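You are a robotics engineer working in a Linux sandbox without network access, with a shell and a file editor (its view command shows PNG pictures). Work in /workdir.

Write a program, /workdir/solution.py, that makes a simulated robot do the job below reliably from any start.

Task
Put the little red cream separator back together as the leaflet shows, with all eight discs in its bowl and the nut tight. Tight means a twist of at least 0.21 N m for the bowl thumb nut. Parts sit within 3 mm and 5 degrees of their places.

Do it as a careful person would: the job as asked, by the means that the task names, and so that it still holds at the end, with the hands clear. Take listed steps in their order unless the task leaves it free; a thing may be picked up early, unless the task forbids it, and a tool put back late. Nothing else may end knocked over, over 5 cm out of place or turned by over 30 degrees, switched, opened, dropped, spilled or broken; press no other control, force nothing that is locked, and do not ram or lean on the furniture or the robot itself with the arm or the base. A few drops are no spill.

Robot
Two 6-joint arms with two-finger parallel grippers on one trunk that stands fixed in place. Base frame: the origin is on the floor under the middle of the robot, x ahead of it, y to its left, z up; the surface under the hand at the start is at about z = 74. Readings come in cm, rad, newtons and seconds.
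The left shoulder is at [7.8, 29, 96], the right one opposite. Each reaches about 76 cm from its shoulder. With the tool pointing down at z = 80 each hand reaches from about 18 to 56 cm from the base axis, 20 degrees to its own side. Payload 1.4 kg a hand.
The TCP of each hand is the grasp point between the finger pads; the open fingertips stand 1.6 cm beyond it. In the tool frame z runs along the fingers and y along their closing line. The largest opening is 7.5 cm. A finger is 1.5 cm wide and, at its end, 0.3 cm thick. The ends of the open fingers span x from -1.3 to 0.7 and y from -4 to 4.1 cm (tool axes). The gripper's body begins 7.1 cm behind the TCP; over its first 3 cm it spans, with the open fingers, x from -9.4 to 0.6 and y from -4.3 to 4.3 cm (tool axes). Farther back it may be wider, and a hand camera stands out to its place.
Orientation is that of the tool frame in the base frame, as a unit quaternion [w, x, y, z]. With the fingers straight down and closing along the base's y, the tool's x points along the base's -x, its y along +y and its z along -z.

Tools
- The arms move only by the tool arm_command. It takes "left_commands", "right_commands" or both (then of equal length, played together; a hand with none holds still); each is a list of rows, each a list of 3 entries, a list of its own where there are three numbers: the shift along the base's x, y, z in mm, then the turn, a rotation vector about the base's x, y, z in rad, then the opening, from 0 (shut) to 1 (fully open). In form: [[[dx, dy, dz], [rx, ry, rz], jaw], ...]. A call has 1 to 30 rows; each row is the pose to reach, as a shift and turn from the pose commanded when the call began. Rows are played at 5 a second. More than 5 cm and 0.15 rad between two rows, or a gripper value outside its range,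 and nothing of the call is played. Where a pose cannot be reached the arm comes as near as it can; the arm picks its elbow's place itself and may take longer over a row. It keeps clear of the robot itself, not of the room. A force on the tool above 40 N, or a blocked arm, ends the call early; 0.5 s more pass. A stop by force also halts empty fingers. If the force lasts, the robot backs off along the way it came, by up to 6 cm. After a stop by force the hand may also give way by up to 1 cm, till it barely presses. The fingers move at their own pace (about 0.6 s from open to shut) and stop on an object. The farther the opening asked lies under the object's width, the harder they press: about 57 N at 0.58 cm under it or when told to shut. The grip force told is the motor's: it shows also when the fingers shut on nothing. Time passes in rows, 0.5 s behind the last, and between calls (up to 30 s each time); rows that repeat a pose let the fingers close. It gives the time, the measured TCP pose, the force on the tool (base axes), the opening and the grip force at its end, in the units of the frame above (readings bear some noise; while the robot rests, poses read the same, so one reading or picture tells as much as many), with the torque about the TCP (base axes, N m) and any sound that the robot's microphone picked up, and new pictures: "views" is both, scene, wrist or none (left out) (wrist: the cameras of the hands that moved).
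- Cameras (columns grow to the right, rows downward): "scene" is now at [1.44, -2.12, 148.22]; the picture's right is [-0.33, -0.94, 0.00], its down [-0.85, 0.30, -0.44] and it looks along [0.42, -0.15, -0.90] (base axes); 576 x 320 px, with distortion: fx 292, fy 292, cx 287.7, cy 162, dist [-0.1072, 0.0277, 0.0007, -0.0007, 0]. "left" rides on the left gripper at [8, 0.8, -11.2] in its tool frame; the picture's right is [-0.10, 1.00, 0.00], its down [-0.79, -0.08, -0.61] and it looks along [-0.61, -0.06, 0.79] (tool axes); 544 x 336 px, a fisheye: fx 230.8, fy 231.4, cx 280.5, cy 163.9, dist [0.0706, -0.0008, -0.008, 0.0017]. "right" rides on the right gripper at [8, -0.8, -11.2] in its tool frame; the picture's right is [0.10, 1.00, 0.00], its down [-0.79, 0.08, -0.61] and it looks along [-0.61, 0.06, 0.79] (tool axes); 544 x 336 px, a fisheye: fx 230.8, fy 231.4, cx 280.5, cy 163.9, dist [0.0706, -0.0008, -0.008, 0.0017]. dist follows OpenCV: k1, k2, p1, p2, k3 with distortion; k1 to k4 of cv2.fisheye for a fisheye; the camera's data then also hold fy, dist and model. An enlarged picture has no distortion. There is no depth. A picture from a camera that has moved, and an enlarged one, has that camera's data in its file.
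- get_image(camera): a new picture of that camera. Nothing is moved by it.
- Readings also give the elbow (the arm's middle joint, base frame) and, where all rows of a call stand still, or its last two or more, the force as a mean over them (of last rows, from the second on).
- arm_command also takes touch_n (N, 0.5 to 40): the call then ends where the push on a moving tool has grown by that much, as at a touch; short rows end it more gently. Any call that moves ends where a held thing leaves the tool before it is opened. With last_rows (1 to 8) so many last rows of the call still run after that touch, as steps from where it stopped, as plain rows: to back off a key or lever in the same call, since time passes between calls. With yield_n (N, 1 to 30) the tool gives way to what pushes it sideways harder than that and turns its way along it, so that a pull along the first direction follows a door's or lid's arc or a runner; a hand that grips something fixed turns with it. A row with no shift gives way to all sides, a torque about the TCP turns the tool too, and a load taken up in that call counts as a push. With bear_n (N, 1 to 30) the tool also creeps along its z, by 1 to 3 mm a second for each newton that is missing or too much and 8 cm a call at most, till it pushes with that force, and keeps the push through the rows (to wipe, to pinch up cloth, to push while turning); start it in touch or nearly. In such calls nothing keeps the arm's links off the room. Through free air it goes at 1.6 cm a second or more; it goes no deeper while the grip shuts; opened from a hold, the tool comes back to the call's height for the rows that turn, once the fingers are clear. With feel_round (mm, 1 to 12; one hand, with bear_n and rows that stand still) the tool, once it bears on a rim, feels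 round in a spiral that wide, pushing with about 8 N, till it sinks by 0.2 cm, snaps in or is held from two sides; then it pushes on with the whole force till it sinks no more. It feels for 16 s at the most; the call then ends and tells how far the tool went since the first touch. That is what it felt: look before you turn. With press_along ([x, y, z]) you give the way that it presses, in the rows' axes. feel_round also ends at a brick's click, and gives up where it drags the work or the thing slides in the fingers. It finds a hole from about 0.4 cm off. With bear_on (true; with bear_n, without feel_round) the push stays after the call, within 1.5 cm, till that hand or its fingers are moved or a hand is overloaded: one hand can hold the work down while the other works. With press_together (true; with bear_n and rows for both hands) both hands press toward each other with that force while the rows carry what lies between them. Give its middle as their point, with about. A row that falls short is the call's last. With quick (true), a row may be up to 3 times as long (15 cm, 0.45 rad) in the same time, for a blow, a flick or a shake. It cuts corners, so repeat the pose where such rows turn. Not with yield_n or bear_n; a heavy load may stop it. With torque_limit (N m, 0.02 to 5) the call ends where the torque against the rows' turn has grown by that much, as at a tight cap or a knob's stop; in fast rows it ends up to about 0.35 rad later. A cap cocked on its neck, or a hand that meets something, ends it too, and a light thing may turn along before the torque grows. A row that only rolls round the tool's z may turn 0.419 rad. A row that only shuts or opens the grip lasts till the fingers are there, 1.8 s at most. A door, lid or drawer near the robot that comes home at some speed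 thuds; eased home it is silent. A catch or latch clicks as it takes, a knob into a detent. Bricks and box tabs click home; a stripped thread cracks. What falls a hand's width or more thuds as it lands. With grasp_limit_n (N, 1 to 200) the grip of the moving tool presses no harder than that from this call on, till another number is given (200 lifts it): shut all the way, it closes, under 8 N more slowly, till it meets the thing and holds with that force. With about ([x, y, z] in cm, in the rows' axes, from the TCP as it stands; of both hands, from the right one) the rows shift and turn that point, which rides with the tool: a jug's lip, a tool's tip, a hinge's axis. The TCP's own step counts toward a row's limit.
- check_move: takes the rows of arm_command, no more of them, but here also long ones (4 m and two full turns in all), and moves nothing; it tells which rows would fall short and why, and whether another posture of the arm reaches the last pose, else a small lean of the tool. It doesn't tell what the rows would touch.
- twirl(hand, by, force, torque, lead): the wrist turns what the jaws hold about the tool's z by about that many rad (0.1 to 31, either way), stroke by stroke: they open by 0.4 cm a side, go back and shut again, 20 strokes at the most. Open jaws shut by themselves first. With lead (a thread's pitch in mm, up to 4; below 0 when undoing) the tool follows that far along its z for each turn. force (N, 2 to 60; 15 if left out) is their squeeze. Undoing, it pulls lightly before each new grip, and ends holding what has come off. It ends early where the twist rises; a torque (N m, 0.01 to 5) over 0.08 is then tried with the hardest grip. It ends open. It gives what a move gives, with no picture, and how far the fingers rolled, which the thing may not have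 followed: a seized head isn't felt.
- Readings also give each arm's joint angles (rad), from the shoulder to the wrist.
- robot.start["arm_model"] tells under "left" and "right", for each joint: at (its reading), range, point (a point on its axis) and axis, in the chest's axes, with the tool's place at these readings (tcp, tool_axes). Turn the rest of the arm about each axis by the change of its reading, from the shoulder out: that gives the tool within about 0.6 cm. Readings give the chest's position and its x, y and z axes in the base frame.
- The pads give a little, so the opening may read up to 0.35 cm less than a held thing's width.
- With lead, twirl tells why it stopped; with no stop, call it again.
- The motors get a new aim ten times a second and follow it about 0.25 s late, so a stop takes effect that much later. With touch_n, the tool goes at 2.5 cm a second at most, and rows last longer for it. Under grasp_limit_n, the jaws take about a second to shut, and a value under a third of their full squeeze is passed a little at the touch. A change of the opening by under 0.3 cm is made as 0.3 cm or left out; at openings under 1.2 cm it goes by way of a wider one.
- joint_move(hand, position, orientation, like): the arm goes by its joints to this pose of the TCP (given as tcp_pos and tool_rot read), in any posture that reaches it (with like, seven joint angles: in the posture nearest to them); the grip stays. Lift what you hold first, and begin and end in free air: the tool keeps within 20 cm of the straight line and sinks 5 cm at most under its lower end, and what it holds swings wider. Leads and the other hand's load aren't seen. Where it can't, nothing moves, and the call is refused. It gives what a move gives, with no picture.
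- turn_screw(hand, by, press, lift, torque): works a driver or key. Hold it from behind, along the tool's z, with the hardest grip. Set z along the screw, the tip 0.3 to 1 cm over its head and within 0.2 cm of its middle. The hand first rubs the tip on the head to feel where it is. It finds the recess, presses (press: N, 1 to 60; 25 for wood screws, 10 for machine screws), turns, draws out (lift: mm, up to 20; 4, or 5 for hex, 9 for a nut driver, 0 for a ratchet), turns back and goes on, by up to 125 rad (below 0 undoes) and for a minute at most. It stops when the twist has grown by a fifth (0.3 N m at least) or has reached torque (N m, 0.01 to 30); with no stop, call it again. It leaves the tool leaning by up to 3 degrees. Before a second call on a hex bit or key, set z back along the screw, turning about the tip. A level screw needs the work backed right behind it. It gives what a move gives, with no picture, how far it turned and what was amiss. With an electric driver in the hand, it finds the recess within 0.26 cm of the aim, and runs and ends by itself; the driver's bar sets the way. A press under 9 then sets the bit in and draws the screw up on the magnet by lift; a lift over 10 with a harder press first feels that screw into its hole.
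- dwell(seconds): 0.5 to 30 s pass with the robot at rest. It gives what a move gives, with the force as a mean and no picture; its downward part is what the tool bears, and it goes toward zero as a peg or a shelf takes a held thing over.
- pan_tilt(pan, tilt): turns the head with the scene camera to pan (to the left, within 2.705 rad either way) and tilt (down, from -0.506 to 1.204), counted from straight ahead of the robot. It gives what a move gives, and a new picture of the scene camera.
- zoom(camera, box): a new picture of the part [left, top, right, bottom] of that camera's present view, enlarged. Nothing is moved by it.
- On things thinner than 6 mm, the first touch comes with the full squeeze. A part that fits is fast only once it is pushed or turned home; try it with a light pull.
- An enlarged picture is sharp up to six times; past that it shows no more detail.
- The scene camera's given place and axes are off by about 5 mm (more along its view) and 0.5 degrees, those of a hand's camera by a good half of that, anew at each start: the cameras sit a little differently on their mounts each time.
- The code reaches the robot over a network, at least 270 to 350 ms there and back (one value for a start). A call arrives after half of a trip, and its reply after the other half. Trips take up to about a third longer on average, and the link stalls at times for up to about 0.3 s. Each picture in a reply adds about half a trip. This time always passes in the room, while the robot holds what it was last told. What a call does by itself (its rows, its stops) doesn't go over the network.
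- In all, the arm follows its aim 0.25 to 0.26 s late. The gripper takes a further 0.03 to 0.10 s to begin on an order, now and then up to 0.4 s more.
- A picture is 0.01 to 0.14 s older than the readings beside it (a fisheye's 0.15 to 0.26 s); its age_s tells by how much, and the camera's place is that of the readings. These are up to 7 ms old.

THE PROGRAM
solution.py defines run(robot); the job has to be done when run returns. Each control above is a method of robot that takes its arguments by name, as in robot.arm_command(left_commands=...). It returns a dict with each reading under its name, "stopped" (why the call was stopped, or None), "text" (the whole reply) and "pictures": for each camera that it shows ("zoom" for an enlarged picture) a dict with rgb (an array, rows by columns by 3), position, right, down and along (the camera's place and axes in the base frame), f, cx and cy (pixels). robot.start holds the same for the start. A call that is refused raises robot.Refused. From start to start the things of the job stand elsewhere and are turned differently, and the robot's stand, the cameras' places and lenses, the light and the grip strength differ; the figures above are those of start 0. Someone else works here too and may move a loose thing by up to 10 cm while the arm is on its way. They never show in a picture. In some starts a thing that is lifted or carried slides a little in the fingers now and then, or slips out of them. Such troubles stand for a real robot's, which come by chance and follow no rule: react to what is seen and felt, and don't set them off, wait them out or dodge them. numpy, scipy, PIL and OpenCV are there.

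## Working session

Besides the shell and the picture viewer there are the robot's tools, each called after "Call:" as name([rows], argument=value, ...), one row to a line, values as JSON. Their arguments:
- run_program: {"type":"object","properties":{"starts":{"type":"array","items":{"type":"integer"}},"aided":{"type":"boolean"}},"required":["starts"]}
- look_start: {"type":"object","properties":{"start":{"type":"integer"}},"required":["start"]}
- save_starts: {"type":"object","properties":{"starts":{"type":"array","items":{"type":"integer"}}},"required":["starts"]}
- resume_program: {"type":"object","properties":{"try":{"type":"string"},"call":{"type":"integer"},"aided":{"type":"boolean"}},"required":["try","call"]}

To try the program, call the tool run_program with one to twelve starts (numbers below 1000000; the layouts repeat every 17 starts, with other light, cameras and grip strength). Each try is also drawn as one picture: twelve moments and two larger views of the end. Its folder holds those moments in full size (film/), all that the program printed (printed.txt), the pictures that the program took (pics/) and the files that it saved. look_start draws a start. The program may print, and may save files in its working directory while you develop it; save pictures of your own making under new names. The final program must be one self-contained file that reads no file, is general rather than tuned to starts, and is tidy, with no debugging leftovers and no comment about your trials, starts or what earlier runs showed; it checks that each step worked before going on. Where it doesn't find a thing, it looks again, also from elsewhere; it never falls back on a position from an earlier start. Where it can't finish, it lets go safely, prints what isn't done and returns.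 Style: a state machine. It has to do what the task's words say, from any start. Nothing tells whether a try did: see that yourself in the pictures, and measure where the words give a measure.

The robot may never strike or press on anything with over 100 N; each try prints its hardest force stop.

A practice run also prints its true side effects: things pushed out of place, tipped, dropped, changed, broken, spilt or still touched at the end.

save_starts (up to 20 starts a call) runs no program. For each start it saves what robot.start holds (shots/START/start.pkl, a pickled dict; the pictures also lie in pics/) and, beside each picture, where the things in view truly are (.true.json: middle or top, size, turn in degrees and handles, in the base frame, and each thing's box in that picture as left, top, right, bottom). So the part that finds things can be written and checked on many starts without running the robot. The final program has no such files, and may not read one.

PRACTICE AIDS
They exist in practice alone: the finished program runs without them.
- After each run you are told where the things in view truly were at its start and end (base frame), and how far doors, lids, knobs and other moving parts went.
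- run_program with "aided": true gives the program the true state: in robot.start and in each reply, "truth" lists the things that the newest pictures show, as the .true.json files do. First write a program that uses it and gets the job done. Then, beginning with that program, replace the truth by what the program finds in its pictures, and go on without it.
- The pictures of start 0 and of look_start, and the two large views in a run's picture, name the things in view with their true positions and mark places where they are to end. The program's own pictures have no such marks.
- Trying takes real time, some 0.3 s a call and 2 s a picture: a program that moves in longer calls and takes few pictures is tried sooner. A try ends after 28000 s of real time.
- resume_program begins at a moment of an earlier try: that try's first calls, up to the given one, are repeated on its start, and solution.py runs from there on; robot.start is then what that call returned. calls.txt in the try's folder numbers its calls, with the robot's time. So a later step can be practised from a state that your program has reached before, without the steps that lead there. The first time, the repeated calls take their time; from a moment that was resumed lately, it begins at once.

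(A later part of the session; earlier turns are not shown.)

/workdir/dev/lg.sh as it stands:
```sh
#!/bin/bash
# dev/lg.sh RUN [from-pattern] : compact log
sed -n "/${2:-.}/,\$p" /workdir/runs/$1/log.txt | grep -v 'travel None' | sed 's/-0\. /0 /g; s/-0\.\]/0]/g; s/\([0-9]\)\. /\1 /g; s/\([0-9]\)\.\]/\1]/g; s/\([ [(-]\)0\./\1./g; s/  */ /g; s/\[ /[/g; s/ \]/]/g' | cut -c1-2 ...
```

```bash
cd /workdir
dev/lg.sh 024_start11 "brace" | grep -v closed | cut -c1-200 | head -70
```

```text
-> brace
 [81 186s] brace right 88.00
 [89 214s] hover fit(.85/102 [-.37 -.14 .14] [.1 -.3 0]) fit(.37/158 [-.07 -.16 -.05] [-.2 -.3 .1]) base[50 -.6 86.2] t0 y-110.0 hood[50.2 -.7 87.2] t1 y42.0
 [91 218s] hover fit(.74/58 [-.11 -.1 -.15] [-.1 -.1 0]) fit(.34/108 [-.02 -.07 -.01] [.2 -.1 0]) base[50 -.6 86.2] t0 y-110.0 hood[50.2 -.7 87.2] t1 y42.0
 [94 222s] at grip [.01 -.02 -.01] [.1 .1 -.1]
 [96 226s] descend [.16 .06 0] [1.3 -1.2 -.2] F[-3 -2 3] g31
-> reach_nut
 [96 226s] stroke left 6 25.00
 [98 233s] verify fit(.64/80 [.04 0 -.01] [.2 .4 0]) [0 .01 -.06] [-.1 -.2 0] base[50.1 -.6 86.2] t0 y-109.0 hood[50.2 -.5 87.1] t1 y41.0
-> screw
 [102 245s] twist 5 .04 -.06 .04 [.04 .09 .03] [-.7 0 .3] -.02 -.02 -.01 F[-4 2 0] g14
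 [105 250s] verify fit(.68/29 [.05 .04 -.02] [.6 .5 0]) [.03 .05 -.07] [.6 .3 0] base[50.2 -.6 86.2] t0 y-111.0 hood[50.3 -.5 87.2] t1 y41.0
 [110 260s] twist 5 -.03 .00 .09 [-.03 .2 .1] [-.1 .1 1.1] .02 -.03 .01 F[-4 2 0] g11
 [113 265s] verify fit(.71/21 [.01 0 -.01] [0 .2 0]) [.03 .05 -.07] [.5 .5 0] base[50.2 -.6 86.2] t0 y-112.0 hood[50.3 -.5 87.2] t1 y41.0
 [117 273s] twist 5 .07 .00 .07 [-.11 .32 -.43] [.1 .5 1] -.02 .03 -.03 F[2 -2 2] g11
 [120 278s] verify fit(.00/0 [0 0 0] [0 0 0]) [.03 .05 -.07] [.5 .5 0] base[50.2 -.6 86.2] t0 y-112.0 hood[50.3 -.5 87.2] t1 y41.0
 [123 286s] twist 5 .01 .01 .13 [.01 .1 -.23] [-.4 0 .7] .01 .00 .00 F[4 -2 2] g11
 [126 290s] verify fit(.00/0 [0 0 0] [0 0 0]) [.03 .05 -.07] [.5 .5 0] base[50.2 -.6 86.2] t0 y-112.0 hood[50.3 -.5 87.2] t1 y41.0
 [129 299s] twist 5 -.05 -.07 .07 [-.02 0 -.3] [-.1 -.2 .5] -.03 .09 .01 F[-5 3 0] g12
 [132 303s] verify fit(.00/0 [0 0 0] [0 0 0]) [.03 .05 -.07] [.5 .5 0] base[50.2 -.6 86.2] t0 y-113.0 hood[50.3 -.5 87.2] t1 y41.0
 [136 312s] twist 5 .01 -.04 .06 [0 .22 -.41] [-.3 .2 .8] -.04 .09 .03 F[-4 3 -1] g11
 [139 317s] verify fit(.00/0 [0 0 0] [0 0 0]) [.03 .05 -.07] [.5 .5 0] base[50.2 -.6 86.2] t0 y-113.0 hood[50.3 -.5 87.2] t1 y41.0
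 [142 324s] twist 5 .05 -.06 .05 [-.15 .32 -.47] [.4 .5 .8] -.05 .05 -.05 F[-4 3 0] g12
 [145 329s] verify fit(.00/0 [0 0 0] [0 0 0]) [.03 .05 -.07] [.5 .5 0] base[50.2 -.6 86.2] t0 y-114.0 hood[50.3 -.5 87.1] t1 y41.0
 [150 340s] twist 5 .02 -.09 .08 [.08 .09 .13] [-.8 -.3 .1] -.04 .05 -.01 F[-4 2 1] g12
 [153 345s] verify fit(.00/0 [0 0 0] [0 0 0]) [.03 .05 -.07] [.5 .5 0] base[50.2 -.6 86.2] t0 y-114.0 hood[50.3 -.5 87.1] t1 y41.0
 [156 353s] twist 5 .03 -.04 .05 [-.1 .19 -.21] [-.2 .2 .6] .02 -.01 -.02 F[-3 1 0] g11
 [159 358s] verify fit(.00/0 [0 0 0] [0 0 0]) [.03 .05 -.07] [.5 .5 0] base[50.2 -.6 86.2] t0 y-114.0 hood[50.3 -.5 87.1] t1 y41.0
 [164 368s] twist 5 .00 -.01 .10 [-.04 .3 -.31] [.1 .1 .6] -.03 .06 .00 F[-5 2 -1] g13
 [167 372s] verify fit(.81/23 [-.01 0 -.13] [.5 .1 0]) [.02 .05 -.19] [1 .6 0] base[50.2 -.6 86.2] t0 y-115.0 hood[50.3 -.5 87.1] t1 y41.0
 [170 380s] twist 5 .05 .05 .07 [-.06 .11 -.27] [-.1 .3 .8] -.03 .00 -.05 F[6 -4 4] g11
 [173 385s] verify fit(.00/0 [0 0 0] [0 0 0]) [.02 .05 -.2] [1 .6 0] base[50.2 -.6 86.2] t0 y-115.0 hood[50.3 -.5 87.1] t1 y41.0
 [177 394s] twist 5 .06 -.06 .07 [-.01 .01 -.25] [-.5 -.5 .6] -.04 .00 -.05 F[-3 1 0] g11
 [182 401s] verify fit(.00/0 [0 0 0] [0 0 0]) [.02 .05 -.2] [1 .6 0] base[50.2 -.6 86.2] t0 y-116.0 hood[50.3 -.5 87.1] t1 y41.0
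 [185 409s] twist 5 -.02 -.04 .07 [-.04 .18 -.11] [0 .1 1] -.02 .00 .01 F[-4 2 0] g10
 [188 413s] verify fit(.00/0 [0 0 0] [0 0 0]) [.02 .05 -.2] [1 .6 0] base[50.2 -.6 86.2] t0 y-116.0 hood[50.3 -.5 87.1] t1 y41.0
 [191 422s] twist 5 .01 -.04 .09 [-.05 .19 -.39] [.2 .2 .5] -.02 .04 .00 F[-4 3 0] g12
 [194 427s] verify fit(.00/0 [0 0 0] [0 0 0]) [.02 .05 -.2] [1 .6 0] base[50.2 -.6 86.2] t0 y-116.0 hood[50.3 -.5 87.1] t1 y41.0
 [197 434s] twist 5 .07 -.01 .09 [0 .03 -.3] [-.1 -.1 1] .00 -.07 -.01 F[0 0 2] g11
 [200 439s] verify fit(.00/0 [0 0 0] [0 0 0]) [.02 .05 -.2] [1 .6 0] base[50.2 -.6 86.2] t0 y-117.0 hood[50.3 -.5 87.1] t1 y41.0
 [205 450s] twist 5 .03 .01 .12 [.11 .12 .31] [-.9 -.4 1] -.10 .06 .00 F[4 -4 1] g11
 [208 455s] verify fit(.00/0 [0 0 0] [0 0 0]) [.02 .05 -.2] [1 .6 0] base[50.2 -.6 86.2] t0 y-118.0 hood[50.3 -.5 87.1] t1 y41.0
 [211 462s] twist 5 .04 -.07 .08 [-.08 .18 -.2] [.4 -.1 .8] .04 .01 -.02 F[-4 3 -1] g14
 [214 467s] verify fit(.00/0 [0 0 0] [0 0 0]) [.02 .05 -.2] [1 .6 0] base[50.3 -.6 86.2] t0 y-118.0 hood[50.3 -.5 87.1] t1 y41.0
 [217 475s] twist 5 .04 -.09 .08 [-.04 .2 -.34] [.1 .3 .8] -.05 -.01 -.02 F[-1 1 0] g11
 [220 480s] verify fit(.00/0 [0 0 0] [0 0 0]) [.02 .05 -.2] [1 .6 0] base[50.3 -.6 86.2] t0 y-118.0 hood[50.3 -.5 87.1] t1 y41.0
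 [223 487s] twist 5 .12 .03 .05 [0 .26 -.35] [.4 .1 .6] .01 .02 -.01 F[8 -5 4] g11
 [226 492s] verify fit(.00/0 [0 0 0] [0 0 0]) [.02 .05 -.2] [1 .6 0] base[50.3 -.6 86.2] t0 y-119.0 hood[50.3 -.5 87.1] t1 y40.0
 [231 502s] twist 5 .05 -.03 .02 [.08 .21 -.09] [-.7 0 1] -.04 -.05 -.03 F[-1 1 1] g14
 [234 506s] verify fit(.00/0 [0 0 0] [0 0 0]) [.02 .05 -.2] [1 .6 0] base[50.3 -.6 86.2] t0 y-119.0 hood[50.3 -.5 87.1] t1 y41.0
 [237 514s] twist 5 .03 -.10 .09 [.05 .17 -.47] [-.3 .1 .7] -.09 .07 .00 F[-7 4 1] g12
 [240 519s] verify fit(.00/0 [0 0 0] [0 0 0]) [.02 .05 -.2] [1 .6 0] base[50.3 -.6 86.2] t0 y-119.0 hood[50.3 -.5 87.1] t1 y40.0
 [243 527s] twist 5 .01 .01 .07 [-.09 .19 -.12] [-.4 -.3 1.4] -.02 -.04 .01 F[-3 2 0] g11
 [246 532s] verify fit(.00/0 [0 0 0] [0 0 0]) [.02 .05 -.2] [1 .6 0] base[50.3 -.6 86.2] t1 y-119.0 hood[50.3 -.5 87.1] t1 y40.0
-> tighten
 [246 532s] try .30
 [249 544s] twist 5 -.03 -.14 .11 [.02 .28 -.37] [0 .2 .8] -.04 .08 .00 F[-10 6 1] g29
 [252 548s] verify fit(.00/0 [0 0 0] [0 0 0]) [.02 .05 -.2] [1 .6 0] base[50.3 -.6 86.2] t0 y-120.0 hood[50.3 -.5 87.1] t1 y40.0
 [252 548s] try .30
 [256 560s] twist 5 -.05 -.03 .08 [.07 -.06 .17] [-.2 -.3 .8] -.03 .04 .01 F[-4 3 0] g30
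 [259 565s] verify fit(.00/0 [0 0 0] [0 0 0]) [.02 .05 -.2] [1 .6 0] base[50.3 -.6 86.2] t0 y-121.0 hood[50.3 -.5 87.1] t1 y40.0
-> finish
done
```

```bash
cd /workdir; for s in 0 9; do dev/lg.sh 024_start$s "brace" | grep -v closed | sed 's/hood\[[^]]*\]//; s/base\[[^]]*\]//' | cut -c1-170 | head -52; done
```

```text
-> brace
 [78 195s] brace left 85.00
 [96 238s] hover fit(.86/123 [-.06 0 .03] [-.1 .2 0]) fit(.80/157 [-.03 .09 -.05] [-.1 -.1 0])  t0 y-111.0  t1 y-100.0
 [107 251s] hover fit(.72/60 [.05 .07 -.04] [.2 0 0]) fit(.79/106 [.02 .02 0] [0 0 0])  t0 y-111.0  t1 y-100.0
 [108 253s] at grip [-.03 -.02 -.16] [.2 0 0]
 [110 256s] descend [.04 -.15 -.31] [-.8 -.3 -.1] F[-1 1 2] g28
-> reach_nut
 [110 256s] stroke right 19 10.00
 [112 264s] verify fit(.57/95 [.01 -.01 .01] [1.7 .8 0]) [0 .04 0] [1.4 .5 0]  t0 y-110.0  t0 y-100.0
-> screw
 [115 279s] twist 18 -.03 .11 .10 [-.14 .12 -.38] [.3 -.2 1.3] .01 -.10 -.03 F[-1 -1 1] g11
 [118 288s] verify fit(.55/87 [-.02 -.04 -.03] [.3 .2 0]) [-.02 0 -.02] [1.7 .7 0]  t0 y-114.0  t0 y-100.0
 [121 304s] twist 18 -.04 .16 .07 [-.09 -.01 -.29] [-.3 -.6 1.1] .04 -.03 -.07 F[-2 -2 1] g16
 [124 313s] verify fit(.54/87 [0 -.06 -.05] [-.5 -.3 0]) [-.02 -.05 -.07] [1.2 .4 0]  t0 y-116.0  t1 y-100.0
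 [128 330s] twist 18 -.09 .11 .04 [.01 -.15 .06] [-.1 -.6 .8] .04 .04 .02 F[2 0 3] g14
 [131 339s] verify fit(.57/83 [.01 -.02 -.06] [0 .1 0]) [-.01 -.07 -.13] [1.3 .5 0]  t0 y-117.0  t1 y-100.0
 [134 354s] twist 18 -.07 .08 .06 [-.05 -.12 -.2] [-.2 -.1 .9] .06 -.02 .00 F[-1 -1 0] g15
 [137 362s] verify fit(.59/84 [-.01 .02 -.09] [.1 .1 0]) [-.01 -.05 -.21] [1.4 .6 0]  t0 y-118.0  t1 y-100.0
 [140 376s] twist 18 -.12 .01 .07 [-.03 -.23 -.24] [-.5 -.5 1.2] .05 .02 .04 F[1 -1 2] g13
 [143 385s] verify fit(.56/84 [-.01 .02 -.1] [0 -.1 0]) [-.02 -.03 -.3] [1.5 .5 0]  t0 y-119.0  t1 y-100.0
 [146 399s] twist 18 -.05 .01 .09 [-.03 -.08 -.15] [-.6 -.3 1.2] -.01 -.03 .00 F[3 1 3] g15
 [149 407s] verify fit(.52/84 [.01 -.02 -.05] [.1 0 0]) [-.01 -.05 -.35] [1.5 .5 0]  t0 y-120.0  t1 y-100.0
 [152 423s] twist 18 -.13 .01 .07 [.05 -.26 -.06] [-.4 -.3 .7] .02 .01 -.04 F[0 0 2] g15
 [155 432s] verify fit(.59/87 [.01 .02 -.11] [.3 -.1 0]) [.01 -.03 -.45] [1.8 .4 0]  t0 y-121.0  t1 y-100.0
 [158 447s] twist 18 -.08 .04 .05 [-.03 -.12 -.28] [-.4 -.4 1.1] .04 .00 -.04 F[-1 -2 1] g15
 [161 456s] verify fit(.57/84 [0 -.02 -.05] [.1 -.4 0]) [.01 -.05 -.5] [1.9 0 0]  t0 y-122.0  t1 y-100.0
 [164] STOP stopped in row 7 (right hand): the torque grew by the amount asked; the commanded pose is now the measured one
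 [164 463s] twist 2 -.04 .04 -.07 [.1 .12 .1] [-.1 -.8 -1.6] .05 .03 -.02 F[0 0 1] g14
 [169 469s] verify fit(.61/87 [.01 .02 -.05] [.3 .1 0]) [.02 -.03 -.54] [2.2 .1 0]  t0 y-122.0  t1 y-100.0
 [172 484s] twist 18 -.05 -.02 .06 [-.03 -.09 -.07] [-.2 -.3 1.1] .02 -.01 -.03 F[0 0 2] g9
 [175 493s] verify fit(.56/87 [0 -.01 -.06] [-.1 -.4 0]) [.02 -.04 -.6] [2.2 -.2 0]  t0 y-123.0  t1 y-100.0
 [178 508s] twist 18 -.04 .05 .06 [-.06 -.24 -.24] [-.7 -.5 .8] .05 -.01 .00 F[1 -1 0] g13
 [183 519s] verify fit(.55/87 [.01 -.02 -.07] [-.1 -.1 0]) [.03 -.05 -.67] [2.1 -.3 0]  t0 y-127.0  t1 y-100.0
 [186 533s] twist 18 -.03 -.06 .05 [-.05 -.12 -.12] [-.7 -.6 .9] -.01 -.03 .02 F[-1 -2 1] g11
 [189 541s] verify fit(.57/87 [.01 -.03 -.04] [-.3 0 0]) [.04 -.09 -.71] [1.8 -.3 0]  t0 y-129.0  t1 y-100.0
 [192 556s] twist 18 -.05 .04 .16 [.01 -.26 -.09] [-.6 -.7 1.5] .01 -.01 -.07 F[2 0 3] g10
 [195 564s] verify fit(.55/87 [-.03 .05 -.09] [-.3 -.2 0]) [.01 -.05 -.8] [1.6 -.5 0]  t0 y-133.0  t0 y-100.0
 [198] STOP stopped in row 22 (right hand): the held thing left the tool; the commanded pose is now the measured one
-> recover
 [198 576s] setback keeps slipping out of the fingers
-> look_around
 [202 586s] around False  t1 y-133.0  t1 y-100.0
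-> look_elsewhere
FAILURE not found: thumb nut
-> brace
 [80 202s] brace left 88.00
 [90 231s] hover fit(.82/70 [-.18 .61 .07] [-.6 -.7 0]) fit(.18/172 [-.16 .16 .01] [0 -.3 -.1])  t0 y-100.0  t1 y-18.0
 [92 234s] hover fit(.84/54 [-.05 .09 -.09] [.1 .3 0]) fit(.16/107 [-.01 -.06 -.04] [.1 -.1 -.2])  t0 y-100.0  t1 y-18.0
 [93 237s] at grip [-.02 .01 .06] [.1 0 -.1]
 [95 240s] descend [-.07 -.05 -.29] [-.5 -.6 -.7] F[-2 1 2] g29
-> reach_nut
 [95 240s] stroke right 19 15.00
 [97 247s] verify fit(.70/95 [.05 -.01 .06] [.3 1.1 0]) [.01 -.03 .04] [.4 .3 0]  t0 y-99.0  t2 y-19.0
-> screw
 [101 262s] twist 18 -.02 .03 .05 [0 -.25 -.34] [.4 0 .3] .04 .06 -.01 F[-1 -1 2] g13
 [104 271s] verify fit(.55/78 [.01 -.01 -.07] [-.1 -.5 0]) [.02 -.05 -.03] [.2 -.3 0]  t0 y-102.0  t2 y-20.0
 [107 284s] twist 18 .01 .03 .04 [-.05 -.21 -.28] [-.4 -.5 .6] .04 .07 -.03 F[-1 -1 0] g12
 [110 292s] verify fit(.60/80 [.01 -.04 -.03] [-.2 .2 0]) [.03 -.08 -.07] [.1 0 0]  t0 y-104.0  t2 y-20.0
 [113 304s] twist 18 .11 -.07 .11 [.05 -.13 -.19] [0 .1 .4] .01 .06 -.02 F[-7 -3 1] g11
 [116 313s] verify fit(.57/78 [.02 -.02 -.06] [0 -.1 0]) [.05 -.1 -.13] [0 -.2 0]  t0 y-105.0  t2 y-19.0
 [120 328s] twist 18 .01 .01 .06 [.03 -.15 .03] [.2 -.8 .7] .01 .09 .03 F[-3 0 1] g11
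 [123 337s] verify fit(.58/80 [.01 -.03 -.04] [-.1 0 0]) [.05 -.13 -.18] [-.1 -.1 0]  t0 y-106.0  t2 y-19.0
 [126 349s] twist 18 .01 .06 .03 [.04 -.11 -.21] [.2 -.2 .4] .03 .03 .01 F[-1 -1 4] g10
 [129 358s] verify fit(.56/78 [.01 0 -.08] [-.1 .2 0]) [.06 -.13 -.25] [-.2 0 0]  t0 y-107.0  t2 y-19.0
 [132 370s] twist 18 .03 -.01 .06 [.05 -.15 -.21] [.3 -.1 .3] .06 .08 -.04 F[-4 -1 0] g10
 [135 378s] verify fit(.59/79 [0 -.01 -.06] [0 -.1 0]) [.06 -.14 -.31] [-.1 -.1 0]  t0 y-108.0  t2 y-19.0
 [138 391s] twist 18 -.02 -.01 .00 [.02 -.19 -.29] [.2 -.1 .4] .05 -.01 -.07 F[-3 0 0] g12
 [141 399s] verify fit(.58/80 [-.01 .01 -.08] [0 .2 0]) [.06 -.13 -.39] [-.1 .1 0]  t0 y-109.0  t2 y-19.0
 [144 413s] twist 18 .02 .00 .06 [.01 -.05 -.14] [.2 -.1 .1] .04 .09 -.03 F[-2 -2 0] g10
 [147 422s] verify fit(.58/79 [.01 -.02 -.06] [-.1 -.3 0]) [.07 -.15 -.46] [-.2 -.2 0]  t0 y-110.0  t2 y-19.0
 [150 436s] twist 18 .02 .07 .04 [.01 -.2 -.21] [0 -.5 .3] .03 .04 .00 F[-2 0 1] g16
 [153 445s] verify fit(.58/80 [0 -.02 -.05] [-.2 .1 0]) [.06 -.17 -.5] [-.5 0 0]  t0 y-112.0  t2 y-20.0
 [158 463s] twist 18 .02 -.07 .02 [.08 -.05 -.08] [-.1 0 .5] .00 .08 -.03 F[-1 0 2] g11
 [161 471s] verify fit(.61/80 [.03 -.05 -.05] [-.2 -.3 0]) [.09 -.22 -.55] [-.7 -.3 0]  t0 y-114.0  t2 y-19.0
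 [164 485s] twist 18 .01 .01 .02 [.08 -.24 -.07] [.3 -.4 .6] .05 .12 -.01 F[-1 0 2] g15
 [167 494s] verify fit(.62/80 [.01 -.04 -.03] [-.3 0 0]) [.1 -.25 -.58] [-1 -.4 0]  t0 y-115.0  t1 y-19.0
 [170 509s] twist 18 .02 -.02 .12 [.04 -.27 -.15] [-.1 -.2 1.3] -.03 .16 -.09 F[2 1 2] g15
 [173 518s] verify fit(.63/80 [-.01 .02 -.07] [-.3 -.2 0]) [.1 -.24 -.65] [-1.3 -.6 0]  t1 y-115.0  t1 y-19.0
 [176] STOP stopped in row 23 (right hand): the held thing left the tool; the commanded pose is now the measured one
-> recover
 [176 529s] setback keeps slipping out of the fingers
-> look_around
 [180 538s] around False  t2 y-116.0  t2 y-20.0
-> look_elsewhere
FAILURE not found: thumb nut
```

```bash
cd /workdir; wc -l dev/src/*.py; ls
```

```text
  313 dev/src/a_geometry.py
  277 dev/src/b_vision.py
  187 dev/src/c_parts.py
  358 dev/src/d_arm.py
  188 dev/src/e_world.py
  158 dev/src/f_plan.py
  516 dev/src/g_job.py
 1997 total
__pycache__
dev
pics
runs
shots
solution.py
start0
```

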